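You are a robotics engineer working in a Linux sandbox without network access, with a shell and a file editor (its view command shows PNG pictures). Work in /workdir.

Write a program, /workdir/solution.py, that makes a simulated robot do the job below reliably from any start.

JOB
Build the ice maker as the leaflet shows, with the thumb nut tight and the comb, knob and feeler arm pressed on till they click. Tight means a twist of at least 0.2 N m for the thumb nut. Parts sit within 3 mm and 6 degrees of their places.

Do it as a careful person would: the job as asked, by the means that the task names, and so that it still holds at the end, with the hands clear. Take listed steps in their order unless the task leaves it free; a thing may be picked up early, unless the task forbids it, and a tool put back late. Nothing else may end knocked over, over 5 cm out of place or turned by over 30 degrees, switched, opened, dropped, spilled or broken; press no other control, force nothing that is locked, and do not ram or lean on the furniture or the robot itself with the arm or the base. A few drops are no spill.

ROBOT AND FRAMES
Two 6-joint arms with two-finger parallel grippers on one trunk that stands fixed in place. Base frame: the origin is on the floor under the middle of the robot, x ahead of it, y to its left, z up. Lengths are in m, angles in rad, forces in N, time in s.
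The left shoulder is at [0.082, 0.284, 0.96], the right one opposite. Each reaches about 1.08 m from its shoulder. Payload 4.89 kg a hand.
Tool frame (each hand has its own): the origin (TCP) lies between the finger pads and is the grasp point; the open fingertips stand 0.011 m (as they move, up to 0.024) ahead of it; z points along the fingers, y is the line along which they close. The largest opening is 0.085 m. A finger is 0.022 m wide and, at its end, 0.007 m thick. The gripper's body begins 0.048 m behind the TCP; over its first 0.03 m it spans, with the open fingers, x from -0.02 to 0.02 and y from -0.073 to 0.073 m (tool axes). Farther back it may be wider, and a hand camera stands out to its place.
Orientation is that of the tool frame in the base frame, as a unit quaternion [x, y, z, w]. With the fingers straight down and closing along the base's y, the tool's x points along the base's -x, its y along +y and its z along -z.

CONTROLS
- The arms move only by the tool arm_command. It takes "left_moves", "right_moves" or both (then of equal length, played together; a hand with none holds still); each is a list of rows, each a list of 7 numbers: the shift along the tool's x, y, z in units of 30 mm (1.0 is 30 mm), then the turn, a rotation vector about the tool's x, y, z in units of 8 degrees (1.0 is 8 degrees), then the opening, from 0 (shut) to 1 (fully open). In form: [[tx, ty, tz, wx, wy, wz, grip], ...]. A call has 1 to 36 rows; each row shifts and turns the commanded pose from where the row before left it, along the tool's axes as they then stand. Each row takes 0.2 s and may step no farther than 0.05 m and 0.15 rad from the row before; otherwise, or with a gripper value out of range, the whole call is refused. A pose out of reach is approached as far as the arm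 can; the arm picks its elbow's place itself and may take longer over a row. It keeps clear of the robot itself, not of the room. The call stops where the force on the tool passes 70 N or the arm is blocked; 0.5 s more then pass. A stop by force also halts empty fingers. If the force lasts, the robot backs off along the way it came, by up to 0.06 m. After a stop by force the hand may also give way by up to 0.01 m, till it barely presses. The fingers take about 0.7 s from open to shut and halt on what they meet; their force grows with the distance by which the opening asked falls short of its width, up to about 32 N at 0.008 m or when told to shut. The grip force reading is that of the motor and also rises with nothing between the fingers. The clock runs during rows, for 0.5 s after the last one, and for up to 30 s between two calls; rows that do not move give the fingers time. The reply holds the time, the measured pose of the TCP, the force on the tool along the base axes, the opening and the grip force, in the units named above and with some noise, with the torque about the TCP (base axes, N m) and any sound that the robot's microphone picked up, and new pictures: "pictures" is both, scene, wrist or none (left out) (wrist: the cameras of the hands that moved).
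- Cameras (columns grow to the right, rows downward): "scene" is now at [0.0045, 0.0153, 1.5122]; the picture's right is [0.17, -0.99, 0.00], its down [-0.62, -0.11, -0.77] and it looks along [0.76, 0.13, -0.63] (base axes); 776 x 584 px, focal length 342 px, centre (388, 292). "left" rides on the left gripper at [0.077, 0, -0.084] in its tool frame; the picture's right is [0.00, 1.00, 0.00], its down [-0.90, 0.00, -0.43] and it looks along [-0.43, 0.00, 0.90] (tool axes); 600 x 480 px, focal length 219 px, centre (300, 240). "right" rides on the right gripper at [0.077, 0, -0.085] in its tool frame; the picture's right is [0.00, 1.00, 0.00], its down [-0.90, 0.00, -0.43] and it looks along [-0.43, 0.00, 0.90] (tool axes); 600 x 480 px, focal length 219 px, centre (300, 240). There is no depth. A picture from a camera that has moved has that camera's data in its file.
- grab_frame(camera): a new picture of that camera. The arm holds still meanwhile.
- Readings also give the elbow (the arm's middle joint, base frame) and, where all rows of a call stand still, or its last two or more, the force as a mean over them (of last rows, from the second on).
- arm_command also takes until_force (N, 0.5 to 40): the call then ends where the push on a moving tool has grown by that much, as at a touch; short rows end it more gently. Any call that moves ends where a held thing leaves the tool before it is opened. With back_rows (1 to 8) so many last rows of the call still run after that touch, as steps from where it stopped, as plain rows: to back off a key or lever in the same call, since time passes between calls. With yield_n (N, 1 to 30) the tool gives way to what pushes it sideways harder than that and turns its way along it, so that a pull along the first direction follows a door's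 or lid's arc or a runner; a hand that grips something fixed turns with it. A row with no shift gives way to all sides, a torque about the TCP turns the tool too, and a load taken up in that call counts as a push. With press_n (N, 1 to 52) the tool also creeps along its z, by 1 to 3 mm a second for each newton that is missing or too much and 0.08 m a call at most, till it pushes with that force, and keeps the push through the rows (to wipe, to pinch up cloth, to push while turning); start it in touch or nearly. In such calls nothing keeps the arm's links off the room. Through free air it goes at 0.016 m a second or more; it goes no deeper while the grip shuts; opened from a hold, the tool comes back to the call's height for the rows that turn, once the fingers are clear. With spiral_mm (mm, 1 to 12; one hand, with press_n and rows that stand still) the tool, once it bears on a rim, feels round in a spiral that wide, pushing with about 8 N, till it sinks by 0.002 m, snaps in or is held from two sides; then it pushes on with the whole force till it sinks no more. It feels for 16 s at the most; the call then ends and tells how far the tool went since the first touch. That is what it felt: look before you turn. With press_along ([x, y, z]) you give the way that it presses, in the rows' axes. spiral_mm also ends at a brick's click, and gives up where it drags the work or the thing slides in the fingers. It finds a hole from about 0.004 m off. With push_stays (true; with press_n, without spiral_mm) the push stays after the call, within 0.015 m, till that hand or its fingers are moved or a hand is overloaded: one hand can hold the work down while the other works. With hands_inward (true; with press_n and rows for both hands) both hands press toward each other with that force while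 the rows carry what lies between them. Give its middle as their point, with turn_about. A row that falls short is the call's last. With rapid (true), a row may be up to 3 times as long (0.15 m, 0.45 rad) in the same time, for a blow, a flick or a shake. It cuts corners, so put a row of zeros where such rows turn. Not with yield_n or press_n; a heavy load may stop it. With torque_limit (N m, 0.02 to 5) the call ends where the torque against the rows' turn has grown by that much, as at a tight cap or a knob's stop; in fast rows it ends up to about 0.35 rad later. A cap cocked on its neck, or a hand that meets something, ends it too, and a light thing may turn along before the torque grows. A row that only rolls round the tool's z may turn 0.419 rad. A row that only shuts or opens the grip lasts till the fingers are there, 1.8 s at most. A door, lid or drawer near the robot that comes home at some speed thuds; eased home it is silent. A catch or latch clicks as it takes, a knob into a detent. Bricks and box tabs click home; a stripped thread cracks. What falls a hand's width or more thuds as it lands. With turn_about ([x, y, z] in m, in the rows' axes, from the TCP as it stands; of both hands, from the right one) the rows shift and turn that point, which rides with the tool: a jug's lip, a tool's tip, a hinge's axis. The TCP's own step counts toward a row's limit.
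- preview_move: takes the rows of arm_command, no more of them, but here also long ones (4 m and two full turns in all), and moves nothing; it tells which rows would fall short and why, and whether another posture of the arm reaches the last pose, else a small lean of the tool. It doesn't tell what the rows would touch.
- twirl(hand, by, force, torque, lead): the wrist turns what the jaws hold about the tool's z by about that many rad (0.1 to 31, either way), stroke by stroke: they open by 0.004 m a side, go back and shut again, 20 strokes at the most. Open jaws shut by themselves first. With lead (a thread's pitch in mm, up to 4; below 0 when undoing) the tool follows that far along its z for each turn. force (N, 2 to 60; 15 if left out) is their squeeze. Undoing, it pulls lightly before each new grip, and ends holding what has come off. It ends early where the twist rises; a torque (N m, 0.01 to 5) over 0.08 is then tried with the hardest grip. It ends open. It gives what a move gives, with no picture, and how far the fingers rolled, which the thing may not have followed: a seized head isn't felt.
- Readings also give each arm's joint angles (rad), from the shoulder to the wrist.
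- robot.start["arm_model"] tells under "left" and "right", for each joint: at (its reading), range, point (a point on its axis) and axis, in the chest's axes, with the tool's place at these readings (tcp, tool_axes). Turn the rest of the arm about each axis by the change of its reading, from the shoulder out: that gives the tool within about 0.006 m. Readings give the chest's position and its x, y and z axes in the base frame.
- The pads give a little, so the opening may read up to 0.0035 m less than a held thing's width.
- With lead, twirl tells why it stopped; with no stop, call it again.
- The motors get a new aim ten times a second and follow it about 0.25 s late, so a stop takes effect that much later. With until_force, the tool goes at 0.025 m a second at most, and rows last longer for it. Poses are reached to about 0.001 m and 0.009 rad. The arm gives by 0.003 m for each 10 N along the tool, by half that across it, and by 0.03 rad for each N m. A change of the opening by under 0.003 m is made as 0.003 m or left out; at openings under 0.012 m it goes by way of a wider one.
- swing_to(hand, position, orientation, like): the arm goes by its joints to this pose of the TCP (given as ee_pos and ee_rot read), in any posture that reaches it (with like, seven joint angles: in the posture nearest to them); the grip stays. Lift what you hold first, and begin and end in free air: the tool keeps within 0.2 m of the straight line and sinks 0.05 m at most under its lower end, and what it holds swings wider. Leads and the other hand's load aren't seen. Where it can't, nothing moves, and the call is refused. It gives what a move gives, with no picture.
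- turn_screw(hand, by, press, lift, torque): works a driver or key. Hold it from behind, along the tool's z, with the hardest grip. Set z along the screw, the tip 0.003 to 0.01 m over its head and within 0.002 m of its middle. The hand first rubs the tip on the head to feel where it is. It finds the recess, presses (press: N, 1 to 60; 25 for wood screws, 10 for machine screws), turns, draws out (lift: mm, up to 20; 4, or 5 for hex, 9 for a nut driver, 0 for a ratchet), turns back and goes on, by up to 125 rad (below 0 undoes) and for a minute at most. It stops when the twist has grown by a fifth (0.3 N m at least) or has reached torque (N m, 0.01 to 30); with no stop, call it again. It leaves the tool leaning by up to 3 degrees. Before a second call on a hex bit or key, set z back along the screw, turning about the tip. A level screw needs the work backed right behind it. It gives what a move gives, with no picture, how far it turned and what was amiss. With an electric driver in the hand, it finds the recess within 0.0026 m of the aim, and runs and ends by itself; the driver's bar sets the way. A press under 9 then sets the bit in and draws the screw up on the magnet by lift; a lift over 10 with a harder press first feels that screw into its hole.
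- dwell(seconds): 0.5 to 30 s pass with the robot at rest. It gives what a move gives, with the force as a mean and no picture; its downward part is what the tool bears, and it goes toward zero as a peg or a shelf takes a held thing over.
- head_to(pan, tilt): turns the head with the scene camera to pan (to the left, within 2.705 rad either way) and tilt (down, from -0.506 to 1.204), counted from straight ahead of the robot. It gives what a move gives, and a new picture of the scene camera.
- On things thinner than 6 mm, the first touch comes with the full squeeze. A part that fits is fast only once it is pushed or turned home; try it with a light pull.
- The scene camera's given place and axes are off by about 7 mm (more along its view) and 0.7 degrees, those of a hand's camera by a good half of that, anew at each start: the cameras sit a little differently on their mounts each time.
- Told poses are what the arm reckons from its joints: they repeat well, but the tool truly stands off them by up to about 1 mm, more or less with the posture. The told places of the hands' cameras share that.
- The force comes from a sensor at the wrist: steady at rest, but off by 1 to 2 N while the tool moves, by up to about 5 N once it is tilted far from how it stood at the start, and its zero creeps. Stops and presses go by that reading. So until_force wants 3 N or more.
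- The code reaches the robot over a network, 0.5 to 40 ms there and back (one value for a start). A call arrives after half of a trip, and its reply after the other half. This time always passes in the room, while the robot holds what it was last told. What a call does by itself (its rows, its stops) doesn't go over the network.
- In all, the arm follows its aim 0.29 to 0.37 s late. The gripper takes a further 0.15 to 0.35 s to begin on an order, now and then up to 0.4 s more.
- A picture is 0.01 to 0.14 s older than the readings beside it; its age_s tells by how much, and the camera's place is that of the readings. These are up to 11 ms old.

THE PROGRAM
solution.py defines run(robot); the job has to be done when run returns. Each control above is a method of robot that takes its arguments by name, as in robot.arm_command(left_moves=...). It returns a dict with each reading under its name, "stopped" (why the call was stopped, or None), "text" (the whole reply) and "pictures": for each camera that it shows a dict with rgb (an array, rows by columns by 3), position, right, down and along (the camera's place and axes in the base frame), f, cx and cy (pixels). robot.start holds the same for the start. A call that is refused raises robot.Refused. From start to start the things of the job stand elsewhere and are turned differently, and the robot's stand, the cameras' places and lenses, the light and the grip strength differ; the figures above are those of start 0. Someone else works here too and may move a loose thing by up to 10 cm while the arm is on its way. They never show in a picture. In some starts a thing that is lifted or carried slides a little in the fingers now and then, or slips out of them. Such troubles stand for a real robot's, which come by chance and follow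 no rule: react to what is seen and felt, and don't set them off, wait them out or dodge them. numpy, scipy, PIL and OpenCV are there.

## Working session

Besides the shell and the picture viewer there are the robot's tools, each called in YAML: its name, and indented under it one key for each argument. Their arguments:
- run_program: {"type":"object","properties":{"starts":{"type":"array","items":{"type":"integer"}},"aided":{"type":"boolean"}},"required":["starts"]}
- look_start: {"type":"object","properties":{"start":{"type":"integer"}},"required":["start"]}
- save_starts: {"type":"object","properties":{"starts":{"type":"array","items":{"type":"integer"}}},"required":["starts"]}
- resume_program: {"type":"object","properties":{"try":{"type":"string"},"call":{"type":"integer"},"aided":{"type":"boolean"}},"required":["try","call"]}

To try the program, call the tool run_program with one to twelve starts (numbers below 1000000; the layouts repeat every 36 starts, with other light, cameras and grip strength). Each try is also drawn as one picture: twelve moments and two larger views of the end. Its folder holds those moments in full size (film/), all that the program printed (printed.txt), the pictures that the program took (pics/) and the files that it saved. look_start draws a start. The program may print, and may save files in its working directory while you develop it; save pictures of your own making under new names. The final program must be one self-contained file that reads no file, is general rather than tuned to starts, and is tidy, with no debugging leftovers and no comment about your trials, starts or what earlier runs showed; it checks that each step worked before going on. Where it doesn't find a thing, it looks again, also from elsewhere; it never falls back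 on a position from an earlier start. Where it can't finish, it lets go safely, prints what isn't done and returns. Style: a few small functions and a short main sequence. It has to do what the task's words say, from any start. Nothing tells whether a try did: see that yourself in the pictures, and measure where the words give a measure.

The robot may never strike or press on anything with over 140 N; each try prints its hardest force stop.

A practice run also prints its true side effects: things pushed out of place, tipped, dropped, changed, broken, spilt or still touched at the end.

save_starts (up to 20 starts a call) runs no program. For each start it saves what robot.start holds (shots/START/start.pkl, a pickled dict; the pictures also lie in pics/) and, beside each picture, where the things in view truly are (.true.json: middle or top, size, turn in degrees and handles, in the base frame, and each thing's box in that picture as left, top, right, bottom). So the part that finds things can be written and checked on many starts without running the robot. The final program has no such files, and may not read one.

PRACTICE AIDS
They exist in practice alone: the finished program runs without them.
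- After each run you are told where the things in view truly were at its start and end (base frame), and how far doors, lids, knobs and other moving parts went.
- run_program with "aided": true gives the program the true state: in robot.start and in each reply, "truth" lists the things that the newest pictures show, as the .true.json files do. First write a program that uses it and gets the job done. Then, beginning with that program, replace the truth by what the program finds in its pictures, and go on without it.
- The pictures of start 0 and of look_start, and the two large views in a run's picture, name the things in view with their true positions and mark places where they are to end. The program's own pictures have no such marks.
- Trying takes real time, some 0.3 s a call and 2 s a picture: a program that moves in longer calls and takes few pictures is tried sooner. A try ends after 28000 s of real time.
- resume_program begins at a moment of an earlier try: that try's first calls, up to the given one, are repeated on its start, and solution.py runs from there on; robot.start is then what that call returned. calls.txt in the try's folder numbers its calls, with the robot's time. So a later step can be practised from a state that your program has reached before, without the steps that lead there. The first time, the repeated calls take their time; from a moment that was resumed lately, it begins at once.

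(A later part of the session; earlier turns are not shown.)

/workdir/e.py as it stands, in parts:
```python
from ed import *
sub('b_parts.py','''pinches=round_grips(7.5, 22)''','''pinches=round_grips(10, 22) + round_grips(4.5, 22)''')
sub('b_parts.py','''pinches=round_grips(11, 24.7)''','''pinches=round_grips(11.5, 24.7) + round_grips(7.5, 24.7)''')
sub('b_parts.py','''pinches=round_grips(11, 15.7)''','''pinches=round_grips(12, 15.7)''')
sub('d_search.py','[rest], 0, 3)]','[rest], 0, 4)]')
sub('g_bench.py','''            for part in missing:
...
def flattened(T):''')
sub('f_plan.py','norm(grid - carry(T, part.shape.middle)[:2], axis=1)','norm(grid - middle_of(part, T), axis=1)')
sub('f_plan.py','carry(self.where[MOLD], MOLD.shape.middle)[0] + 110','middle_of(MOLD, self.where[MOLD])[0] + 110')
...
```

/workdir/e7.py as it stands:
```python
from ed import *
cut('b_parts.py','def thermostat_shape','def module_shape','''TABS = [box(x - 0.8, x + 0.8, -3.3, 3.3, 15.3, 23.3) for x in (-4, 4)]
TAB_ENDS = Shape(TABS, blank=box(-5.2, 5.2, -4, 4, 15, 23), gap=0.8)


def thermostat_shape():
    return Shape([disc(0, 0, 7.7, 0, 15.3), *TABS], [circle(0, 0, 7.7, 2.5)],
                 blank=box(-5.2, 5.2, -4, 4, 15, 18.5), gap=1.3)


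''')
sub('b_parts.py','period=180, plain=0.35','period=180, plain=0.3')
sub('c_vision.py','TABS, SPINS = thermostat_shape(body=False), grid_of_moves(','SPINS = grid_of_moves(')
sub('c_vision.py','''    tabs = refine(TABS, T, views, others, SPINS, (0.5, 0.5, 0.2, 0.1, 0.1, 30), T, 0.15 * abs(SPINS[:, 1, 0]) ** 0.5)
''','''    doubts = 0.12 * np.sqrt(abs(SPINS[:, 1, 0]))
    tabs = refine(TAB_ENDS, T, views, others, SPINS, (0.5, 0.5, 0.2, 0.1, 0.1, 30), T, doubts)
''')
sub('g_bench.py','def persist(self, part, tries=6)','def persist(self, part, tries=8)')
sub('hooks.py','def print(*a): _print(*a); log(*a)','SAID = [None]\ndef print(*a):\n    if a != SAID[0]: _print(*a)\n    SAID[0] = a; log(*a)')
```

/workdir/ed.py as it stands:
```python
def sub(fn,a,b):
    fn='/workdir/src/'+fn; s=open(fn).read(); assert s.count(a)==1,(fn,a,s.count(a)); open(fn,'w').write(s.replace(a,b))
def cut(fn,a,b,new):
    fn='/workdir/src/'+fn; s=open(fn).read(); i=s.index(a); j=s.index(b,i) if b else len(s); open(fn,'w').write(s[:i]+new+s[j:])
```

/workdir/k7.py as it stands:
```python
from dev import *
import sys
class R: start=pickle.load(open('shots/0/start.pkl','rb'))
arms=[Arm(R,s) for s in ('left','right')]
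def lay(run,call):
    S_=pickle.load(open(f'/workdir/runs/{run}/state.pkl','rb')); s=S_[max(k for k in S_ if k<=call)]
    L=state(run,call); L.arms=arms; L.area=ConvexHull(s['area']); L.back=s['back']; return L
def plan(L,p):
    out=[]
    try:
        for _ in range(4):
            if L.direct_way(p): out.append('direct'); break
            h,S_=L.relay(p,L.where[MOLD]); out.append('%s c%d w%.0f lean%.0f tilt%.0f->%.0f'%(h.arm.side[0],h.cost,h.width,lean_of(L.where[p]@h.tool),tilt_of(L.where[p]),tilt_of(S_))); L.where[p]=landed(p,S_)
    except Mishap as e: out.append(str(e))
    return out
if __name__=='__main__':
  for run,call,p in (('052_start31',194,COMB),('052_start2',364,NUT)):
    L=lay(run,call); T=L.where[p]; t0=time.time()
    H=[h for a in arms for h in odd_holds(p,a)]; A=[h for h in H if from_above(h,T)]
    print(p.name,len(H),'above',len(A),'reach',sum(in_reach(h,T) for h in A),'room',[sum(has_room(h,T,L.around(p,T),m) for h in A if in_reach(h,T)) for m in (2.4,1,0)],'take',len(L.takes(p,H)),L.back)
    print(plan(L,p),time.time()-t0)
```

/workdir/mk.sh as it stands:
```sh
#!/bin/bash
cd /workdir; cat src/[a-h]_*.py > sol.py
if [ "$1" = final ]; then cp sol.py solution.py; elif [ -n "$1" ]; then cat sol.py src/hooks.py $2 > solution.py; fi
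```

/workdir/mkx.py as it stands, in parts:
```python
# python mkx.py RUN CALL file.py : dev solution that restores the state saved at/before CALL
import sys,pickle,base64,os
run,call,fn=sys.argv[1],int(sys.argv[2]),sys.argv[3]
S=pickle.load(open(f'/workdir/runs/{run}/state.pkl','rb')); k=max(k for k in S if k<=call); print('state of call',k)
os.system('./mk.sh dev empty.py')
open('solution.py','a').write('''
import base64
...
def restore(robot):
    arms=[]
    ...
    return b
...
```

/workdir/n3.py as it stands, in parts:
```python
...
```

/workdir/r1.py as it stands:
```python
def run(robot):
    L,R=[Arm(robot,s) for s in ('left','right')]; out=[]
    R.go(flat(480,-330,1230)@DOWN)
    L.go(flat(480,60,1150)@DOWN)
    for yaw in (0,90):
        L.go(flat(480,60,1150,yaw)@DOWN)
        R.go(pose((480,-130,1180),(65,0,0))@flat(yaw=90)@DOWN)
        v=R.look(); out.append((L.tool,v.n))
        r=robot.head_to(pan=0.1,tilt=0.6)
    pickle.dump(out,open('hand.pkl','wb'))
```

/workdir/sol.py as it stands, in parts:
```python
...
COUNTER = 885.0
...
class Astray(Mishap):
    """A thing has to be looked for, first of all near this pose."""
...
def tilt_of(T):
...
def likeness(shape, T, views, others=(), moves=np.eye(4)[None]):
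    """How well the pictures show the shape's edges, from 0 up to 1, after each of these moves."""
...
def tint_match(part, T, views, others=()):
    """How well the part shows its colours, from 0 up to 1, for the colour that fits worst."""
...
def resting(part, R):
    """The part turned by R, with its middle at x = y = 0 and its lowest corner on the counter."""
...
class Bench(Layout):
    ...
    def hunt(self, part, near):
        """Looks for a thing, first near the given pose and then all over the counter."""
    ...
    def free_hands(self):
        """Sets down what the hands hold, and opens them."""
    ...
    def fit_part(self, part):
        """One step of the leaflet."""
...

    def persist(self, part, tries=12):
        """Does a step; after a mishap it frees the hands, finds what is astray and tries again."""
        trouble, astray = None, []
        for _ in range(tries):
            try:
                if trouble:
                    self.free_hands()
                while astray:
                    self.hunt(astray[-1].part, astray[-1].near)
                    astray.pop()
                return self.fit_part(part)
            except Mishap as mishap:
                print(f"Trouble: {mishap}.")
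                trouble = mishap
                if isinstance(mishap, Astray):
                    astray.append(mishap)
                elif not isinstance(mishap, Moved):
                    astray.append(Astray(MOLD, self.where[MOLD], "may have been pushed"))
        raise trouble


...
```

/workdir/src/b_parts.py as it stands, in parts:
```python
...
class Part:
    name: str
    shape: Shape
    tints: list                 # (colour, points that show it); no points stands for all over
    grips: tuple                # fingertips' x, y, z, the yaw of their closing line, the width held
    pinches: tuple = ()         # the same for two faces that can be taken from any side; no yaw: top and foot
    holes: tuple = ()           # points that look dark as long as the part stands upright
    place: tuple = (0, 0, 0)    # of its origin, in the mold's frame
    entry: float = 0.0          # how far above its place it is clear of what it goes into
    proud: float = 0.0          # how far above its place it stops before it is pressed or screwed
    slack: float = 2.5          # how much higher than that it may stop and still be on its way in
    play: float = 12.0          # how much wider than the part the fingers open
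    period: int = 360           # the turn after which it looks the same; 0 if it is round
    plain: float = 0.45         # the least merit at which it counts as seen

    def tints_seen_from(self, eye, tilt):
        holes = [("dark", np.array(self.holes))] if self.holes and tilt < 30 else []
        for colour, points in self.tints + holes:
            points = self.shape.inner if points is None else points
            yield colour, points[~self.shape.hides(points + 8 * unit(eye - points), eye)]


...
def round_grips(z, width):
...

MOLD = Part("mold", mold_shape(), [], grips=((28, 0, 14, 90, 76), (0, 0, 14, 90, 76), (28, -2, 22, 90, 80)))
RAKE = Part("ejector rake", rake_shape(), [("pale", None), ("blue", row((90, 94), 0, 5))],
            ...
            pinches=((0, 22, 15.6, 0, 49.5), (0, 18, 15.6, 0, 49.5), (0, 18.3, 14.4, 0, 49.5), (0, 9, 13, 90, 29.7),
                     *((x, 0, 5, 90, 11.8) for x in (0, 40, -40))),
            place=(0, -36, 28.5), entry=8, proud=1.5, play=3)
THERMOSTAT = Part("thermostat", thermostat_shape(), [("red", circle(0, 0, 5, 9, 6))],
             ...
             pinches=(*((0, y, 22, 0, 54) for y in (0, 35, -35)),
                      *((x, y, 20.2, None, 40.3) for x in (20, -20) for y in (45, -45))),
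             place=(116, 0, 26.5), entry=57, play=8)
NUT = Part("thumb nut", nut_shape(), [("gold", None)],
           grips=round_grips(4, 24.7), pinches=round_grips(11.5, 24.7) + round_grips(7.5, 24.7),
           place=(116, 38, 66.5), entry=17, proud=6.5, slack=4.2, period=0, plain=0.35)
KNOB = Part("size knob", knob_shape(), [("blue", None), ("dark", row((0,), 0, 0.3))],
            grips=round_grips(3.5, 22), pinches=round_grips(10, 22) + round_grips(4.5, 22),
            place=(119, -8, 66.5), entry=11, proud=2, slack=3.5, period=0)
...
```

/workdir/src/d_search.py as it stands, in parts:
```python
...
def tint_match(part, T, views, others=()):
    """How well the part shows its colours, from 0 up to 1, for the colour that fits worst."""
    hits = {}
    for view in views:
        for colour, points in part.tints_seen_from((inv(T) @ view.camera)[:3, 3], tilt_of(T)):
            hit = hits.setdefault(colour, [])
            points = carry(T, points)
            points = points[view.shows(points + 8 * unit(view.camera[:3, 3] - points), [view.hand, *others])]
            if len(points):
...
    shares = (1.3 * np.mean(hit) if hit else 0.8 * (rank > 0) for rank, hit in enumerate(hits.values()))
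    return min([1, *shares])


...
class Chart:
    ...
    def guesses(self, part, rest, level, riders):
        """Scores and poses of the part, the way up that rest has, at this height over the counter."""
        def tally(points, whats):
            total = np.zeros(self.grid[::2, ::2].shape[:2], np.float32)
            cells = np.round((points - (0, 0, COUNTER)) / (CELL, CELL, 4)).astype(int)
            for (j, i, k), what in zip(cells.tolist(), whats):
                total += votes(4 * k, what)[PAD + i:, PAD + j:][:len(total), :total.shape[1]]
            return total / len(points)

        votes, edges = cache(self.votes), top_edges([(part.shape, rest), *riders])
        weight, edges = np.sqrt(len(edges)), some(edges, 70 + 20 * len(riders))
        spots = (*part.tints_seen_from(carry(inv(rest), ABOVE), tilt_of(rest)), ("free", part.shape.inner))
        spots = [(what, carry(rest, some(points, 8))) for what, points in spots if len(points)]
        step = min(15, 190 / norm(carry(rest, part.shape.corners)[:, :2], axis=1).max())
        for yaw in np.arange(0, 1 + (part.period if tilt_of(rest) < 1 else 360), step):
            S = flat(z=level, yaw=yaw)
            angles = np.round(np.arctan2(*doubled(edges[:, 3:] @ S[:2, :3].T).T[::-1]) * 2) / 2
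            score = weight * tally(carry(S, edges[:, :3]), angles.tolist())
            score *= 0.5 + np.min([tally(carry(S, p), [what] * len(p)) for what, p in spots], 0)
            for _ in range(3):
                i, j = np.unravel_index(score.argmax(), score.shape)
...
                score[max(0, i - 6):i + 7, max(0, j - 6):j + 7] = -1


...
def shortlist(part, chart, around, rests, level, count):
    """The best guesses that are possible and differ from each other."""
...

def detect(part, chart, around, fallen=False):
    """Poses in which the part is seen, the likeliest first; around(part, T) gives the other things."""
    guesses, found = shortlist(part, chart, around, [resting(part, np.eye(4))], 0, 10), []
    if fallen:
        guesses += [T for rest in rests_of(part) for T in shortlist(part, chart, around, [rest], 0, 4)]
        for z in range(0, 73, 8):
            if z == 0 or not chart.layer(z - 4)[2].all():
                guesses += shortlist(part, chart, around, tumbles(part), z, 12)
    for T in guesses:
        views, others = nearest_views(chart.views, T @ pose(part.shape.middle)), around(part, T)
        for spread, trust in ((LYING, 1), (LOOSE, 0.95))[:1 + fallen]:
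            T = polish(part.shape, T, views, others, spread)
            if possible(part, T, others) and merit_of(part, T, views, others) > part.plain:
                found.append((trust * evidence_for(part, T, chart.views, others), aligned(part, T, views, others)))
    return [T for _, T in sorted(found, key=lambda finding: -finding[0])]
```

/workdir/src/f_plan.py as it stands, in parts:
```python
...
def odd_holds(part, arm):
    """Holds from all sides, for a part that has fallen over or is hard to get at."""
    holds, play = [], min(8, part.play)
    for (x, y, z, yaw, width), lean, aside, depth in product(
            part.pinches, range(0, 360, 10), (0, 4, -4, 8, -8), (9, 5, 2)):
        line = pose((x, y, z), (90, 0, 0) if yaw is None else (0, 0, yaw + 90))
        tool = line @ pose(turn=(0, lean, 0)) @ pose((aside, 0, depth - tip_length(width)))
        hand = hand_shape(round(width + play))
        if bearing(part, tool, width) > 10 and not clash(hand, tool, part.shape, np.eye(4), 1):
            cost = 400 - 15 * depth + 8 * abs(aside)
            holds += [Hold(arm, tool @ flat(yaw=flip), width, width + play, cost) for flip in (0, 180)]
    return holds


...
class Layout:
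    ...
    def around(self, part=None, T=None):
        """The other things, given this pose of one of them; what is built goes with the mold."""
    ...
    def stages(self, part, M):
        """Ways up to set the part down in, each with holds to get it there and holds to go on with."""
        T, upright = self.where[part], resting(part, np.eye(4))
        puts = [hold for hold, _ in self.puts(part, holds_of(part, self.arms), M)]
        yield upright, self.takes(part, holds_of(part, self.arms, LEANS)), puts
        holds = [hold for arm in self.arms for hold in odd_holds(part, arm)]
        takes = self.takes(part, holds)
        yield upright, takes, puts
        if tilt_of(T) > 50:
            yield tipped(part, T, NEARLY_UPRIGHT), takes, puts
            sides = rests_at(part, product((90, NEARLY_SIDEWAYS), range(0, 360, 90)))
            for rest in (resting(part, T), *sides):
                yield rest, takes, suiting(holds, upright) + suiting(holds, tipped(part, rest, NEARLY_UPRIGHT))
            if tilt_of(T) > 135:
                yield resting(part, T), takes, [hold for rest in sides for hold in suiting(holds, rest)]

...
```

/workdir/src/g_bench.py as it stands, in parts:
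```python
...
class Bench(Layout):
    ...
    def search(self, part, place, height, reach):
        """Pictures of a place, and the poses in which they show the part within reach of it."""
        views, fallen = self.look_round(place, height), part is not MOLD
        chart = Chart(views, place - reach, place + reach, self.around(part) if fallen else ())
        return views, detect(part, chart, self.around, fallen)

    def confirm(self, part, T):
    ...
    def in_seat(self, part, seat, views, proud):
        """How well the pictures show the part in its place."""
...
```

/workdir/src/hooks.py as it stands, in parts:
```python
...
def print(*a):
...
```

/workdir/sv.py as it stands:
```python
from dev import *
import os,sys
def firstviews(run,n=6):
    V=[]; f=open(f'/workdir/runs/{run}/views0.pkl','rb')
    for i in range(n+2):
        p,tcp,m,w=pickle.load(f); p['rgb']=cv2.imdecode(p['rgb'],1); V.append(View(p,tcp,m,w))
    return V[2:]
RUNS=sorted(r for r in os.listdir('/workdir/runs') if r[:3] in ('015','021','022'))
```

```bash
cd /workdir && export OMP_NUM_THREADS=1; python - <<'E'
from ed import *
sub('b_parts.py','''                     *((x, 0, 5, 90, 11.8) for x in (0, 40, -40))),
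''','''                     *((x, 0, 5, 90, 11.8) for x in (0, 40, -40)), *((x, 0, 8.4, None, 16.8) for x in (0, 40, -40))),
''')
sub('b_parts.py','''pinches=round_grips(11.5, 24.7) + round_grips(7.5, 24.7),''','''pinches=(*round_grips(11.5, 24.7), *round_grips(7.5, 24.7), (0, 0, 8.4, None, 16.8)),''')
sub('b_parts.py','''pinches=round_grips(10, 22) + round_grips(4.5, 22),''','''pinches=(*round_grips(10, 22), *round_grips(4.5, 22), (0, 0, 7.4, None, 14.9)),''')
sub('b_parts.py','''    def tints_seen_from(self, eye, tilt):
        holes = [("dark", np.array(self.holes))] if self.holes and tilt < 30 else []
''','''    def tints_seen_from(self, eye, standing):
        holes = [("dark", np.array(self.holes))] if self.holes and standing else []
''')
sub('b_parts.py','points that look dark as long as the part stands upright','points that look dark as long as the part stands on the counter')
sub('d_search.py','''(inv(T) @ view.camera)[:3, 3], tilt_of(T)):''','''(inv(T) @ view.camera)[:3, 3], standing):''')
sub('d_search.py','''    hits = {}
''','''    hits, standing = {}, tilt_of(T) < 30 and T[2, 3] < COUNTER + 15
''')
sub('d_search.py','''ABOVE), tilt_of(rest)), ("free"''','''ABOVE), tilt_of(rest) < 30), ("free"''')
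E
./mk.sh; timeout 500 python k7.py; grep -n "def hunt" -A20 src/g_bench.py
```

```text
stripper comb 5064 above 2344 reach 470 room [0, 0, 0] take 0 984.1288848607734
['the stripper comb cannot be taken as it lies'] 8.936792373657227
thumb nut 54000 above 2236 reach 798 room [18, 24, 24] take 12 934.1964126082584
['r c297 w17 lean0 tilt90->90', 'r c370 w25 lean40 tilt90->0', 'direct'] 17.473529815673828
76:    def hunt(self, part, near):
77-        """Looks for a thing, first near the given pose and then all over the counter."""
78-        self.built.pop(part, None)
79-        near = self.where.get(part, near)
80-        seat = min(twins(part, pose(part.place)), key=lambda seat: abs(yaw_of(inv(self.where[MOLD] @ seat) @ near)))
81-        start, low, high = middle_of(part, near), self.area.min_bound[1], self.area.max_bound[1]
82-        places = [np.array((self.back - 160, y)) for y in np.linspace(low + 50, high - 50, 4)]
83-        for place in (start, *sorted(places, key=lambda place: norm(place - start))):
84-            views, found = self.search(part, place, 150, 220)
85-            rival = likeness(part.shape, found[0], views, self.around(part)) - 0.07 if found else 0
86-            if part is not MOLD and self.in_seat(part, seat, views, part.proud) > max(part.plain, rival):
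87-                self.where.pop(part, None)
88-                self.built[part] = seat
89-                return
90-            if any(self.confirm(part, T) for T in apart(part, found)[:3]):
91-                return
92-        raise Mishap(f"the {part.name} is not to be seen")
93-
94-    def sight(self, part, view):
95-        """Brings the pose of a thing on the counter up to date; tells whether it has been moved."""
96-        def like(T):
```

```bash
cd /workdir && export OMP_NUM_THREADS=1; python - <<'E'
from ed import *
sub('b_parts.py','''                     *((x, 0, 5, 90, 11.8) for x in (0, 40, -40)), *((x, 0, 8.4, None, 16.8) for x in (0, 40, -40))),
''','''                     *((x, 0, 8.4, *way) for x in (0, 40, -40) for way in ((90, 11.8), (SLANT, 20.2)))),
''')
sub('b_parts.py','8.4, None, 16.8','8.4, PLUMB, 16.8')
sub('b_parts.py','7.4, None, 14.9','7.4, PLUMB, 14.9')
sub('b_parts.py','20.2, None, 40.3','20.2, PLUMB, 40.3')
sub('b_parts.py','''the same for two faces that can be taken from any side; no yaw: top and foot''','''the same for holds from any side; a turn may stand in place of the yaw''')
sub('b_parts.py','''MOLD = Part(''','''PLUMB, SLANT = (90, 0, 0), (-45, 0, 0)      # turns of closing lines that are not level
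MOLD = Part(''')
sub('f_plan.py','''(90, 0, 0) if yaw is None else''','''yaw if yaw in (PLUMB, SLANT) else''')
sub('g_bench.py','''            rival = likeness(part.shape, found[0], views, self.around(part)) - 0.07 if found else 0
            if part is not MOLD and self.in_seat(part, seat, views, part.proud) > max(part.plain, rival):
''','''            rival = likeness(part.shape, found[0], views, self.around(part)) - 0.07 if found else 0
            if (part is not MOLD and self.in_seat(part, seat, views, part.proud) > max(part.plain, rival)
                    and tint_match(part, self.where[MOLD] @ seat, views, self.around(part)) > 0.4):
''')
E
./mk.sh; timeout 500 python k7.py
```

```text
stripper comb 3460 above 2124 reach 1160 room [18, 42, 83] take 18 984.1288848607734
['the stripper comb cannot be taken as it lies'] 11.523298263549805
thumb nut 54000 above 2236 reach 798 room [18, 24, 24] take 12 934.1964126082584
['r c297 w17 lean0 tilt90->90', 'r c370 w25 lean40 tilt90->0', 'direct'] 18.161992073059082
```

```bash
cd /workdir && export OMP_NUM_THREADS=1; python - <<'E'
from ed import *
sub('f_plan.py','''            if tilt_of(T) > 135:
                yield resting(part, T), takes,''','''            yield resting(part, T), takes,''')
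E
./mk.sh; timeout 500 python k7.py; ls q1[0-9].py e7.py t3.py r1.py; head -30 q16.py
```

```text
stripper comb 3460 above 2124 reach 1160 room [18, 42, 83] take 18 984.1288848607734
['l c370 w20 lean6 tilt130->130', 'l c265 w20 lean6 tilt130->130', 'l c265 w20 lean6 tilt130->130', 'l c265 w20 lean6 tilt130->130'] 16.755796194076538
thumb nut 54000 above 2236 reach 798 room [18, 24, 24] take 12 934.1964126082584
['r c297 w17 lean0 tilt90->90', 'r c370 w25 lean40 tilt90->0', 'direct'] 18.113358974456787
e7.py
q10.py
q11.py
q12.py
q13.py
q14.py
q15.py
q16.py
r1.py
t3.py
from q15 import *
K=Layout(arms); K.where=truth(0); K.mark_area()
def plan(L,p):
    out=[]
    try:
        for _ in range(4):
            if not L.direct_way(p):
                h,S_=L.relay(p,L.where[MOLD]); out.append('%s a%d w%.0f %.0f>%.0f t%.0f'%(h.arm.side[0],bearing(p,h.tool,h.width),h.width,lean_of(L.where[p]@h.tool),lean_of(S_@h.tool),tilt_of(S_))); L.where[p]=landed(p,S_)
        out.append('OK' if L.direct_way(p) else 'NO')
    except Mishap as e: out.append('FAIL')
    return out
for p in eval(sys.argv[1]):
  for rest in rests_of(p)[:5]:
    if tilt_of(rest)<1: continue
    for yaw in (20,200):
        L=Layout(arms); L.area,L.back=K.area,K.back; L.where={MOLD:K.where[MOLD],p:flat(720,-150,0,yaw)@rest}
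        t0=time.time(); print(p.name[-6:],round(tilt_of(rest)),round(np.degrees(np.arctan2(*rest[2,:2]))),yaw,*plan(L,p),'%.0fs'%(time.time()-t0),sep=' | ',flush=True)
```

```bash
cd /workdir && export OMP_NUM_THREADS=1; (timeout 500 python q16.py "[COMB]" > o1.txt 2>&1 &); timeout 500 python q16.py "[NUT,KNOB]" > o2.txt 2>&1; sleep 20; cat o1.txt o2.txt
```

```text
r comb | 39 | -180 | 20 | r a15 w50 1>40 t0 | OK | 2s
r comb | 39 | -180 | 200 | r a15 w50 1>40 t0 | OK | 0s
r comb | 180 | 0 | 20 | r a24 w50 0>55 t125 | r a11 w50 40>50 t0 | OK | 0s
r comb | 180 | 0 | 200 | r a32 w50 0>55 t125 | r a11 w50 40>50 t0 | OK | 0s
r comb | 90 | 0 | 20 | r a11 w50 40>50 t0 | OK | 0s
r comb | 90 | 0 | 200 | r a11 w50 40>50 t0 | OK | 0s
r comb | 90 | -180 | 20 | FAIL | 0s
r comb | 90 | -180 | 200 | FAIL | 0s
mb nut | 180 | 0 | 20 | r a32 w25 40>50 t90 | r a65 w25 40>50 t0 | OK | 17s
mb nut | 180 | 0 | 200 | r a32 w25 40>50 t90 | r a65 w25 40>50 t0 | OK | 9s
mb nut | 90 | 1 | 20 | r a65 w25 40>50 t0 | OK | 3s
mb nut | 90 | 1 | 200 | r a65 w25 40>50 t0 | OK | 3s
mb nut | 40 | 1 | 20 | r a68 w25 10>30 t0 | OK | 1s
mb nut | 40 | 1 | 200 | r a68 w25 10>30 t0 | OK | 1s
e knob | 180 | 0 | 20 | r a63 w22 40>50 t90 | r a61 w22 50>40 t0 | OK | 17s
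e knob | 180 | 0 | 200 | r a63 w22 40>50 t90 | r a61 w22 50>40 t0 | OK | 9s
e knob | 90 | 1 | 20 | r a61 w22 50>40 t0 | OK | 3s
e knob | 90 | 1 | 200 | r a61 w22 50>40 t0 | OK | 3s
e knob | 130 | 1 | 20 | r a65 w22 0>40 t90 | r a61 w22 50>40 t0 | OK | 7s
e knob | 130 | 1 | 200 | r a65 w22 0>40 t90 | r a61 w22 50>40 t0 | OK | 7s
```

```bash
cd /workdir && export OMP_NUM_THREADS=1; python - <<'E'
from ed import *
sub('d_search.py','''def detect(part, chart, around, fallen=False):''','''def detect(part, chart, around, fallen=False, hints=()):''')
sub('d_search.py','''    guesses, found = shortlist(part, chart, around, [resting(part, np.eye(4))], 0, 10), []
''','''    guesses, found = [*hints, *shortlist(part, chart, around, [resting(part, np.eye(4))], 0, 10)], []
''')
sub('g_bench.py','''        return views, detect(part, chart, self.around, fallen)
''','''        return views, detect(part, chart, self.around, fallen, [self.where[part]] if part in self.where else ())
''')
E
./mk.sh; (timeout 560 python n3.py close "[1,3,7,9,19,20,34,37,45,54,60,66,88,89]" > o1.txt 2>&1 &) ; timeout 540 python sv2.py 18 30 > o2.txt 2>&1; sleep 15; cat o1.txt o2.txt
```

```text
 1 rake        90 off  4 x 699 116s n 20 ok  e  0.6 t 90 l0.85 m0.85 ev 932
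 3 comb       180 off 13 x 922  67s n 19 ok  e  1.4 t180 l0.80 m0.80 ev 870
 7 comb       174 off  1 x 746  94s n 20 ok  e  0.9 t174 l0.80 m0.80 ev 950
 9 cup         90 off  4 x 731  53s n  6 ok  e  1.3 t 90 l0.66 m0.66 ev 284
19 nut         90 off  5 x 782  10s n 47 ok  e  0.4 t 91 l0.64 m0.64 ev  49
22 30s | 23 30s | 24 30s | 25 30s | 26 29s | 27 31s | 28 27s | 29 32s | 30 31s | 31 31s | 37 34s | 39 34s | 
```

```bash
cd /workdir; cat o1.txt; pgrep -af "n3.py|sv2.py"; ./rs 052_start31 194 COMB 826 86
```

```text
 1 rake        90 off  4 x 699 116s n 20 ok  e  0.6 t 90 l0.85 m0.85 ev 932
 3 comb       180 off 13 x 922  67s n 19 ok  e  1.4 t180 l0.80 m0.80 ev 870
 7 comb       174 off  1 x 746  94s n 20 ok  e  0.9 t174 l0.80 m0.80 ev 950
 9 cup         90 off  4 x 731  53s n  6 ok  e  1.3 t 90 l0.66 m0.66 ev 284
19 nut         90 off  5 x 782  10s n 47 ok  e  0.4 t 91 l0.64 m0.64 ev  49
20 module      90 off  6 x 815  75s n 23 ok  e  0.9 t 90 l0.72 m0.58 ev 189
34 cover      160 off  6 x 750  25s n 22 ok  e  0.9 t158 l0.91 m0.91 ev 739
9031 timeout 560 python n3.py close [1,3,7,9,19,20,34,37,45,54,60,66,88,89]
state of call 194
```

resume_program:
  try: "052_start31"
  call: 194
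  aided: true

```text
start 31: the program ran to its end; ended at 1019 s after 109 calls; force stops 0; side effects: none; picture: runs/053_start31/film.png
truly, at the start (base frame, m): ejector rake middle [0.712, 0.289, 0.9], turned -99.0 degrees; fill cup middle [0.879, 0.209, 0.908], turned -57.0 degrees; mold thermostat middle [0.815, 0.226, 0.893], turned -93.0 degrees; drive module middle [0.71, -0.079, 0.91], turned 74.0 degrees; head cover middle [0.87, -0.257, 0.905], turned -121.0 degrees; stripper comb middle [0.888, 0.289, 0.893], turned -167.0 degrees; thumb nut middle [0.771, -0.141, 0.893], turned -80.0 degrees; size knob middle [0.733, -0.005, 0.892], turned 156.0 degrees; feeler arm middle [0.767, 0.098, 0.894], turned -98.0 degrees
truly, at the end (base frame, m): ejector rake middle [0.804, 0.027, 0.934], turned -89.0 degrees; fill cup middle [0.802, 0.129, 0.928], turned -90.0 degrees; mold thermostat middle [0.815, 0.226, 0.893], turned -93.0 degrees; drive module middle [0.72, -0.16, 0.91], turned -76.0 degrees; head cover middle [0.87, -0.257, 0.905], turned -121.0 degrees; stripper comb middle [0.824, 0.083, 0.938], turned -93.0 degrees; thumb nut middle [0.771, -0.141, 0.893], turned -80.0 degrees; size knob middle [0.7, 0.0, 0.892], turned 156.0 degrees; feeler arm middle [0.719, 0.119, 0.894], turned 82.0 degrees; ice mold middle [0.792, 0.019, 0.926], turned -89.0 degrees; leaflet middle [1.12, -0.011, 1.018], turned -87.0 degrees; bread roll middle [1.05, 0.34, 0.908]; bread roll middle [0.97, 0.46, 0.908]
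truly, parts that move: sandwich press switch turns from -7 (shut) to 7 (open) degrees: -7 at the start, -7 to -7 on the way, -7 at the end; relay drawer slides from 0 (shut) to 110 (open) mm: 0 at the start, 0 to 0 on the way, 0 at the end; door switch drawer slides from 0 (shut) to 110 (open) mm: 0 at the start, 0 to 0 on the way, 0 at the end; union drawer slides from 0 (shut) to 110 (open) mm: 0 at the start, 0 to 0 on the way, 0 at the end
Trouble: the stripper comb could not be gripped properly.
Trouble: the stripper comb cannot be taken as it lies.
FAILED the stripper comb cannot be taken as it lies
```

```bash
cd /workdir; cat o1.txt; grep -nE "^==|Trouble|in_seat|TRUTH|FAILED|detect|held|w[12][0-9]\.[0-9]/[1-9]" runs/053_start31/log.txt | cut -c1-170 | head -70
```

```text
 1 rake        90 off  4 x 699 116s n 20 ok  e  0.6 t 90 l0.85 m0.85 ev 932
 3 comb       180 off 13 x 922  67s n 19 ok  e  1.4 t180 l0.80 m0.80 ev 870
 7 comb       174 off  1 x 746  94s n 20 ok  e  0.9 t174 l0.80 m0.80 ev 950
 9 cup         90 off  4 x 731  53s n  6 ok  e  1.3 t 90 l0.66 m0.66 ev 284
19 nut         90 off  5 x 782  10s n 47 ok  e  0.4 t 91 l0.64 m0.64 ev  49
20 module      90 off  6 x 815  75s n 23 ok  e  0.9 t 90 l0.72 m0.58 ev 189
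34 cover      160 off  6 x 750  25s n 22 ok  e  0.9 t158 l0.91 m0.91 ev 739
37 comb        90 off  4 x 761  29s n  6 ok  e  0.5 t 90 l0.76 m0.76 ev 601
45 comb       180 off  3 x 812  28s n 18 ok  e  0.7 t180 l0.83 m0.83 ev 961
3:==free_hands 194
6:==hunt 196 stripper comb [826.  86. 885.   0.   0.   0.]
19: detect stripper comb 143 (array([824.91,  82.66, 953.73, -84.83, 103.84, -32.13]), 130)
20: in_seat stripper comb 0.15 3
33: detect stripper comb 144 (array([824.95,  83.23, 953.99, -85.08, 103.64, -32.59]), 130)
34:  TRUTH stripper comb [0.826, 0.086, 0.942] tilt 129 | found (array([825.,  86., 942.]), 130)
35:==put_in 214 stripper comb
36:==shift 214 stripper comb [804.7   33.65 884.79  -0.01   0.06 -90.14]
37:==pick 214 stripper comb ('left', 370, array([-43.76, -15.09,  -6.69, -44.88,   9.48,  -3.93]))
48:    221 l 650.1 [834.6 121.1 983.5] [ 4.  -3.8 84.4] w13.5/47 F [2.  1.8 5.5] T [-0.12, -0.14, -0.08]  
49:Trouble: the stripper comb could not be gripped properly.
50:==free_hands 221
55:==hunt 225 stripper comb [824.65  82.76 953.94 -84.81 103.86 -32.78]
68: detect stripper comb 139 (array([822.51,  80.55, 949.73, -85.66,  99.33, -39.02]), 126)
69: in_seat stripper comb 0.05 3
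82: detect stripper comb 145 (array([822.52,  80.55, 949.8 , -85.34,  99.3 , -39.03]), 126)
83:  TRUTH stripper comb [0.824, 0.083, 0.938] tilt 125 | found (array([824.,  83., 938.]), 126)
84:==put_in 243 stripper comb
85:==shift 243 stripper comb [804.7   33.65 884.79  -0.01   0.06 -90.14]
86:Trouble: the stripper comb cannot be taken as it lies.
87:==free_hands 243
90:==hunt 245 stripper comb [822.52  80.55 949.8  -85.34  99.3  -39.03]
103: detect stripper comb 129 (array([822.39,  80.51, 949.91, -85.44,  99.26, -38.95]), 126)
104: in_seat stripper comb 0.05 3
117: detect stripper comb 148 (array([822.43,  80.46, 949.93, -85.16,  99.12, -38.96]), 126)
118:  TRUTH stripper comb [0.824, 0.083, 0.938] tilt 125 | found (array([824.,  83., 938.]), 126)
119:==put_in 263 stripper comb
120:==shift 263 stripper comb [804.7   33.65 884.79  -0.01   0.06 -90.14]
121:Trouble: the stripper comb cannot be taken as it lies.
122:==free_hands 263
125:==hunt 265 stripper comb [822.43  80.46 949.93 -85.16  99.12 -38.96]
138: detect stripper comb 138 (array([822.45,  80.45, 950.01, -85.25,  99.11, -38.93]), 126)
139: in_seat stripper comb 0.04 3
152: detect stripper comb 134 (array([822.65,  80.49, 949.76, -85.22,  99.1 , -38.87]), 126)
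153:  TRUTH stripper comb [0.824, 0.083, 0.938] tilt 125 | found (array([824.,  83., 938.]), 126)
154:==put_in 283 stripper comb
155:==shift 283 stripper comb [804.7   33.65 884.79  -0.01   0.06 -90.14]
156:Trouble: the stripper comb cannot be taken as it lies.
157:==free_hands 283
160:==hunt 285 stripper comb [822.65  80.49 949.76 -85.22  99.1  -38.87]
173: detect stripper comb 137 (array([822.37,  80.4 , 949.95, -85.27,  99.15, -38.87]), 126)
174: in_seat stripper comb 0.04 3
187: detect stripper comb 144 (array([822.45,  80.56, 949.87, -85.08,  99.06, -38.94]), 126)
188:  TRUTH stripper comb [0.824, 0.083, 0.938] tilt 125 | found (array([824.,  83., 938.]), 126)
189:==put_in 303 stripper comb
190:==shift 303 stripper comb [804.7   33.65 884.79  -0.01   0.06 -90.14]
191:Trouble: the stripper comb cannot be taken as it lies.
192:FAILED the stripper comb cannot be taken as it lies
```

```bash
cd /workdir; export OMP_NUM_THREADS=1; python - <<'E'
from ed import *
sub('b_parts.py','''*((x, 0, 8.4, *way) for x in (0, 40, -40) for way in ((90, 11.8), (SLANT, 20.2)))),''','''*((x, 0, 5, 90, 11.8) for x in (0, 40, -40))),''')
sub('b_parts.py','8.4, PLUMB, 16.8','8.4, None, 16.8')
sub('b_parts.py','7.4, PLUMB, 14.9','7.4, None, 14.9')
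sub('b_parts.py','20.2, PLUMB, 40.3','20.2, None, 40.3')
sub('b_parts.py','''the same for holds from any side; a turn may stand in place of the yaw''','''the same for two faces that can be taken from any side; no yaw: top and foot''')
sub('b_parts.py','''PLUMB, SLANT = (90, 0, 0), (-45, 0, 0)      # turns of closing lines that are not level
''','')
sub('f_plan.py','''yaw if yaw in (PLUMB, SLANT) else''','''(90, 0, 0) if yaw is None else''')
cut('g_bench.py','    def persist(',None,'''    def persist(self, part):
        """Does a step; after a mishap it frees the hands, finds what is astray and tries again."""
        troubles, astray = [], []
        while True:
            try:
                if troubles:
                    self.free_hands()
                while astray:
                    self.hunt(astray[-1].part, astray[-1].near)
                    astray.pop()
                return self.fit_part(part)
            except Mishap as mishap:
                print(f"Trouble: {mishap}.")
                troubles.append(str(mishap))
                if troubles.count(str(mishap)) == 4 or len(troubles) == 12:
                    raise
                if isinstance(mishap, Astray):
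                    astray.append(mishap)
                elif not isinstance(mishap, Moved):
                    astray.append(Astray(MOLD, self.where[MOLD], "may have been pushed"))


''')
E
sed -i 's/b.persist(\$3,5)/b.persist($3)/' rs; ./mk.sh; tail -45 sol.py | head -32; cat > x6.py <<'E'
def run(robot):
    b=restore(robot); b.free_hands()
    try:
        b.persist(NUT)
        b.hunt(MOLD,b.where[MOLD])
    except Mishap as e: print('FAILED',e)
E
python mkx.py 052_start2 364 x6.py; (timeout 500 python dry.py > dry_new.txt 2>&1 &) ; sleep 1
```

```text
        if part not in self.built:
            self.put_in(part)
        if part in CLICKING:
            self.press(part)
        if part is NUT:
            self.tighten(part)

    def persist(self, part):
        """Does a step; after a mishap it frees the hands, finds what is astray and tries again."""
        troubles, astray = [], []
        while True:
            try:
                if troubles:
                    self.free_hands()
                while astray:
                    self.hunt(astray[-1].part, astray[-1].near)
                    astray.pop()
                return self.fit_part(part)
            except Mishap as mishap:
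                print(f"Trouble: {mishap}.")
                troubles.append(str(mishap))
                if troubles.count(str(mishap)) == 4 or len(troubles) == 12:
                    raise
                if isinstance(mishap, Astray):
                    astray.append(mishap)
                elif not isinstance(mishap, Moved):
                    astray.append(Astray(MOLD, self.where[MOLD], "may have been pushed"))




def run(robot):
state of call 364
```

resume_program:
  try: "052_start2"
  call: 364
  aided: true

```text
start 2: the program ran to its end; ended at 1665 s after 137 calls; force stops 0; side effects: none; picture: runs/054_start2/film.png
truly, at the start (base frame, m): ejector rake middle [0.702, 0.383, 0.9], turned 73.0 degrees; fill cup middle [0.837, 0.34, 0.908], turned -156.0 degrees; mold thermostat middle [0.847, 0.266, 0.893], turned 68.0 degrees; drive module middle [0.802, -0.127, 0.91], turned 71.0 degrees; head cover middle [0.833, -0.272, 0.905], turned -93.0 degrees; stripper comb middle [0.744, 0.253, 0.893], turned 8.0 degrees; thumb nut middle [0.885, -0.155, 0.893], turned -64.0 degrees; size knob middle [0.69, -0.039, 0.892], turned 54.0 degrees; feeler arm middle [0.688, 0.137, 0.894], turned 129.0 degrees; ice mold middle [0.824, 0.07, 0.926], turned -90.0 degrees
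truly, at the end (base frame, m): ejector rake middle [0.795, 0.068, 0.934], turned -90.0 degrees; fill cup middle [0.796, 0.17, 0.928], turned -90.0 degrees; mold thermostat middle [0.925, -0.414, 0.893], turned 87.0 degrees; drive module middle [0.798, -0.04, 0.936], turned -91.0 degrees; head cover middle [0.794, -0.041, 0.931], turned -90.0 degrees; stripper comb middle [0.769, 0.075, 0.922], turned -90.0 degrees; thumb nut middle [0.832, -0.041, 0.96], turned 110.0 degrees; size knob middle [0.69, -0.039, 0.892], turned 54.0 degrees; feeler arm middle [0.688, 0.137, 0.894], turned 129.0 degrees; ice mold middle [0.784, 0.06, 0.926], turned -90.0 degrees; leaflet middle [1.074, 0.023, 1.018], turned -83.0 degrees; bread roll middle [1.0, 0.39, 0.908]
truly, parts that move: sandwich press switch turns from -7 (shut) to 7 (open) degrees: -7 at the start, -7 to -7 on the way, -7 at the end; relay drawer slides from 0 (shut) to 110 (open) mm: 0 at the start, 0 to 0 on the way, 0 at the end; door switch drawer slides from 0 (shut) to 110 (open) mm: 0 at the start, 0 to 0 on the way, 0 at the end; union drawer slides from 0 (shut) to 110 (open) mm: 0 at the start, 0 to 0 on the way, 0 at the end; overload drawer slides from 0 (shut) to 110 (open) mm: -0 at the start, -0 to -0 on the way, -0 at the end
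Trouble: the thumb nut is not where it was.
```

```bash
cd /workdir; grep -nE "^==|Trouble|in_seat|TRUTH|FAILED|detect|held|lowered" runs/054_start2/log.txt | cut -c1-170 | head -60; diff <(sed 's/ [0-9]*s$//' dry.txt) <(sed 's/ [0-9]*s$//' dry_new.txt) | head
```

```text
3:==free_hands 364
6:==put_in 366 thumb nut
7:==shift 366 thumb nut [794.96  75.91 884.95  -0.04  -0.02 -90.32]
8:==pick 366 thumb nut ('right', 297, array([-4.  , 14.76,  8.4 , 90.  ,  0.  ,  0.  ]))
20:==set_down 373 right [885.96 -94.08 897.3   84.88 -35.33 -35.33]
24: held thumb nut 0.69 d [-0.3  -0.04  0.93 -0.03  0.02  0.01] [886.79 -93.53 997.04  87.6  -37.89 -33.21]
29: lowered thumb nut -0.91 [-0.69 -0.91  0.03 -0.02  0.    0.48]
44: detect thumb nut 42 (array([ 878.79, -102.66,  908.  ,   49.67, -170.4 ,    0.88]), 177)
45:==shift 390 thumb nut [794.96  75.91 884.95  -0.04  -0.02 -90.32]
46:==pick 390 thumb nut ('right', 402, array([ 18.38,  -4.92,  -3.24,  -6.54, -49.71, -14.03]))
54:Trouble: the thumb nut is not where it was.
55:==free_hands 394
60:==hunt 398 thumb nut [ 876.27 -105.75  908.     49.67 -170.4     0.86]
73: detect thumb nut 45 (array([ 878.71, -102.28,  906.19,  -62.63,  167.71,   -2.17]), 178)
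74: in_seat thumb nut 0.06 3
87: detect thumb nut 45 (array([886.59, -94.49, 897.24,  84.96, -35.01, -35.02]), 90)
88:==put_in 416 thumb nut
89:==shift 416 thumb nut [794.96  75.91 884.95  -0.04  -0.02 -90.32]
90:==pick 416 thumb nut ('right', 325, array([   0.  ,   11.88,   25.65,  104.09, -104.09,   37.89]))
102:==set_down 423 right [ 880.   -100.    885.     -0.     -0.   -164.79]
106: held thumb nut 0.82 d [-0.7  -0.02  0.26 -0.   -0.02 -0.  ] [ 881.96  -99.98 1014.01    5.28    0.87 -164.88]
115: lowered thumb nut 0.97 [-0.2   0.14  0.97  0.32 -0.39  0.15]
130: detect thumb nut 45 (array([ 880.14, -100.02,  884.98,   -0.01,    0.02,    0.96]), 0)
131:==pick 444 thumb nut ('right', 0, array([ -0.  ,   0.  ,  27.48,   0.  , 180.  ,  -0.  ]))
143:==insert 451 right
147: held thumb nut 0.83 d [-0.2  -0.02 -0.1   0.02  0.07 -0.  ] [832.18 -40.46 984.8   -0.1    0.2   -0.54]
152: held thumb nut 0.83 d [ 0.04  0.01 -0.05  0.01  0.05 -0.  ] [832.58 -39.94 973.35  -0.08  -0.25  -0.55]
158: lowered thumb nut 5.56 [ 0.18 -0.51  5.55  0.05 -0.36 -0.05]
165: in_seat thumb nut 0.86 1
166:==tighten 463 thumb nut
190:==hunt 482 mold [795.21  74.93 885.02  -0.01   0.01 -90.62]
204: detect mold 3 (array([795.62,  74.95, 884.37,  -0.31,   0.09, -90.56]), 0)
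217: detect mold 3 (array([795.7 ,  75.05, 884.84,  -0.33,   0.13, -90.59]), 0)
```

```bash
cd /workdir; python - <<'E'
import re
fn='/workdir/src/g_bench.py'; s=open(fn).read().rstrip('\n')+'\n'; open(fn,'w').write(s)
E
./mk.sh final; cp -r src src_final1; python - <<'E'
import ast,re,collections
s=open('/workdir/solution.py').read(); t=ast.parse(s)
names=collections.Counter(re.findall(r'[A-Za-z_]\w*',s))
for n in ast.walk(t):
    if isinstance(n,(ast.FunctionDef,ast.ClassDef)) and names[n.name]<2: print('unused',n.name)
    if isinstance(n,ast.FunctionDef):
        used={x.id for x in ast.walk(n) if isinstance(x,ast.Name) and isinstance(x.ctx,ast.Load)}
        for a in n.args.args:
            if a.arg not in used and a.arg!='self': print('arg',n.name,a.arg)
        for x in ast.walk(n):
            if isinstance(x,ast.Name) and isinstance(x.ctx,ast.Store) and x.id not in used and x.id!='_': print('loc',n.name,x.id)
print([(i+1,len(l)) for i,l in enumerate(s.splitlines()) if len(l)>118], '\n\n\n\n' in s, len(s.splitlines()))
print([l for l in s.splitlines() if re.search(r'open\(|pickle|truth|print\(',l)])
E
diff sol_old.py solution.py; wc -l dry_new.txt dry.txt
```

```text
[(315, 124), (318, 119)] False 1469
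['                print(f"Trouble: {mishap}.")', '        print(f"Gave up: {trouble}. Not done: {\', \'.join(part.name for part in todo)}.")']
100c100
<     """Convex prisms and level marks on them, with points strung along their edges."""
---
>     """Convex prisms and marks on them, which run anticlockwise, with points strung along their edges."""
117c117
<             out = 0 * mark + (0, 0, 1 if mark[0, 2] else -1)
---
>             out = 0 * mark + unit(np.cross(mark[1] - mark[0], mark[2] - mark[1]))
192a193
>     holes: tuple = ()           # points that look dark as long as the part stands on the counter
201,202c202,204
<     def tints_seen_from(self, eye):
<         for colour, points in self.tints:
---
>     def tints_seen_from(self, eye, standing):
>         holes = [("dark", np.array(self.holes))] if self.holes and standing else []
>         for colour, points in self.tints + holes:
262,265c264,268
<     walls = [wall for s in (1, -1) for wall in (box(s * 25, s * 27, -52, 52, 0, 38.3),
<                                                 box(-25, 25, s * 50, s * 52, 0, 38.3))]
<     return Shape([box(-27, 27, -52, 52, 38.3, 40.3), *walls],
<                  [circle(0, 37.9, 3.3, 40.3), circle(3, -8.1, 4.6, 40.3)])
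---
>     walls = [box(25, 27, -52, 52, 0, 38.3), box(-27, -25, -52, 52, 19, 38.3)]
>     for s in (1, -1):
>         walls += [box(-25, 25, s * 50, s * 52, 0, 38.3), box(-27, -25, s * 7.3, s * 52, 0, 19)]
>     holes = [circle(0, 37.9, 3.3, 40.3), circle(3, -8.1, 4.6, 40.3)]
>     return Shape([box(-27, 27, -52, 52, 38.3, 40.3), *walls], holes + [hole[::-1] - (0, 0, 2) for hole in holes])
274c277
<                  [circle(0, 0, 3, 0)])
---
>                  [circle(0, 0, 3, 0)[::-1]])
296c299,300
<             pinches=((0, 22, 15.6, 0, 49.5), (0, 18, 15.6, 0, 49.5), (0, 18.3, 14.4, 0, 49.5), (0, 9, 13, 90, 29.7)),
---
>             pinches=((0, 22, 15.6, 0, 49.5), (0, 18, 15.6, 0, 49.5), (0, 18.3, 14.4, 0, 49.5), (0, 9, 13, 90, 29.7),
>                      *((x, 0, 5, 90, 11.8) for x in (0, 40, -40))),
305c309
< COVER = Part("head cover", cover_shape(), [("pale", None), ("dark", np.array([(0, 37.8, 40), (3, -8.1, 40)]))],
---
> COVER = Part("head cover", cover_shape(), [("pale", None)], holes=((0, 37.8, 40), (3, -8.1, 40)),
311c315
<            grips=round_grips(4, 24.7), pinches=round_grips(11.5, 24.7) + round_grips(7.5, 24.7),
---
>            grips=round_grips(4, 24.7), pinches=(*round_grips(11.5, 24.7), *round_grips(7.5, 24.7), (0, 0, 8.4, None, 16.8)),
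314c318
<             grips=round_grips(3.5, 22), pinches=round_grips(10, 22) + round_grips(4.5, 22),
---
>             grips=round_grips(3.5, 22), pinches=(*round_grips(10, 22), *round_grips(4.5, 22), (0, 0, 7.4, None, 14.9)),
335a340
> ABOVE = (0, 0, COUNTER + 5000)
528c533
<     hits = {colour: [] for colour, _ in part.tints}
---
>     hits, standing = {}, tilt_of(T) < 30 and T[2, 3] < COUNTER + 15
530c535,536
<         for colour, points in part.tints_seen_from((inv(T) @ view.camera)[:3, 3]):
---
>         for colour, points in part.tints_seen_from((inv(T) @ view.camera)[:3, 3], standing):
>             hit = hits.setdefault(colour, [])
534c540
<                 hits[colour] += list(coloured(sample(view.rgb, view.pixel(points)[None])[0], colour))
---
>                 hit += list(coloured(sample(view.rgb, view.pixel(points)[None])[0], colour))
542a549,562
> def top_edges(things):
>     """Place and direction of points along the level edges of these things that show from above."""
>     edges = []
>     for shape, T in things:
>         k = shape.seen_from(carry(inv(T), ABOVE))
>         points, along = carry(T, shape.points[k]), shape.along[k] @ T[:3, :3].T
>         keep = (abs(along[:, 2]) < 0.6) & (points[:, 2] > COUNTER + 3)
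>         for other, S in things:
>             keep &= ~other.hides(carry(inv(S), points), carry(inv(S), ABOVE))
>         edges += list(np.c_[points, along][keep])
>     edges = np.array(edges)
>     return edges[np.unique(np.round(edges[:, :2] / 1.3), axis=0, return_index=True)[1]]
> 
> 
574c594
<     def guesses(self, part, rest, level):
---
>     def guesses(self, part, rest, level, riders):
578c598,599
<             for (j, i, k), what in zip(np.round(points / (CELL, CELL, 4)).astype(int).tolist(), whats):
---
>             cells = np.round((points - (0, 0, COUNTER)) / (CELL, CELL, 4)).astype(int)
>             for (j, i, k), what in zip(cells.tolist(), whats):
582,589c603,607
<         rest = pose((0, 0, -COUNTER)) @ rest
<         shape, eye, votes = part.shape, carry(inv(rest), (0, 0, 5000)), cache(self.votes)
<         k = shape.seen_from(eye)
<         k = k[(abs(shape.along[k] @ rest[2, :3]) < 0.6) & (carry(rest, shape.points[k])[:, 2] > 3)]
<         k = k[np.unique(np.round(carry(rest, shape.points[k])[:, :2] / 1.3), axis=0, return_index=True)[1]]
<         weight, k = np.sqrt(len(k)), some(k, 70)
<         spots = [(what, some(p, 8)) for what, p in (*part.tints_seen_from(eye), ("free", shape.inner)) if len(p)]
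<         step = min(15, 190 / norm(carry(rest, shape.corners)[:, :2], axis=1).max())
---
>         votes, edges = cache(self.votes), top_edges([(part.shape, rest), *riders])
>         weight, edges = np.sqrt(len(edges)), some(edges, 70 + 20 * len(riders))
>         spots = (*part.tints_seen_from(carry(inv(rest), ABOVE), tilt_of(rest) < 30), ("free", part.shape.inner))
>         spots = [(what, carry(rest, some(points, 8))) for what, points in spots if len(points)]
>         step = min(15, 190 / norm(carry(rest, part.shape.corners)[:, :2], axis=1).max())
591,593c609,611
<             S = flat(z=level, yaw=yaw) @ rest
<             angles = np.round(np.arctan2(*doubled(shape.along[k] @ S[:2, :3].T).T[::-1]) * 2) / 2
<             score = weight * tally(carry(S, shape.points[k]), angles.tolist())
---
>             S = flat(z=level, yaw=yaw)
>             angles = np.round(np.arctan2(*doubled(edges[:, 3:] @ S[:2, :3].T).T[::-1]) * 2) / 2
>             score = weight * tally(carry(S, edges[:, :3]), angles.tolist())
597c615
<                 yield score[i, j], flat(*self.low + CELL * np.array((j, i)), COUNTER) @ S
---
>                 yield score[i, j], flat(*self.low + CELL * np.array((j, i))) @ S @ rest
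702c720,723
<     poses, guesses = [], [guess for rest in rests for guess in chart.guesses(part, rest, level)]
---
>     poses, guesses = [], []
>     for rest in rests:
>         riders = [(shape, T) for shape, T in around(part, rest) if norm((T - rest)[:2, 3]) < 200]
>         guesses += chart.guesses(part, rest, level, riders)
711c732
< def detect(part, chart, around, fallen=False):
---
> def detect(part, chart, around, fallen=False, hints=()):
713c734
<     guesses, found = shortlist(part, chart, around, [resting(part, np.eye(4))], 0, 10), []
---
>     guesses, found = [*hints, *shortlist(part, chart, around, [resting(part, np.eye(4))], 0, 10)], []
1061,1062c1082
<             if tilt_of(T) > 135:
<                 yield resting(part, T), takes, [hold for rest in sides for hold in suiting(holds, rest)]
---
>             yield resting(part, T), takes, [hold for rest in sides for hold in suiting(holds, rest)]
1163c1183
<         return views, detect(part, chart, self.around, fallen)
---
>         return views, detect(part, chart, self.around, fallen, [self.where[part]] if part in self.where else ())
1186c1206,1207
<             if part is not MOLD and self.in_seat(part, seat, views, part.proud) > max(part.plain, rival):
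---
>             if (part is not MOLD and self.in_seat(part, seat, views, part.proud) > max(part.plain, rival)
>                     and tint_match(part, self.where[MOLD] @ seat, views, self.around(part)) > 0.4):
1368c1389
<         """Runs the nut down its stud till the twist tells that it is tight."""
---
>         """Runs the nut down its stud till the twist tells that it is tight, and then a little further."""
1377c1398,1400
<         tight = "torque" in str(arm.command([(0, 0, 0, 0, 0, 0.25)] * 15, torque_limit=0.25)["stopped"])
---
>         turn = [(0, 0, 0, 0, 0, 0.25)]
>         tight = "torque" in str(arm.command(15 * turn, torque_limit=0.25)["stopped"])
>         arm.command(3 * turn)
1411c1434
<     def persist(self, part, tries=12):
---
>     def persist(self, part):
1413,1414c1436,1437
<         trouble, astray = None, []
<         for _ in range(tries):
---
>         troubles, astray = [], []
>         while True:
1416c1439
<                 if trouble:
---
>                 if troubles:
1424c1447,1449
<                 trouble = mishap
---
>                 troubles.append(str(mishap))
>                 if troubles.count(str(mishap)) == 4 or len(troubles) == 12:
>                     raise
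1429d1453
<         raise trouble
  36 dry_new.txt
  36 dry.txt
  72 total
```

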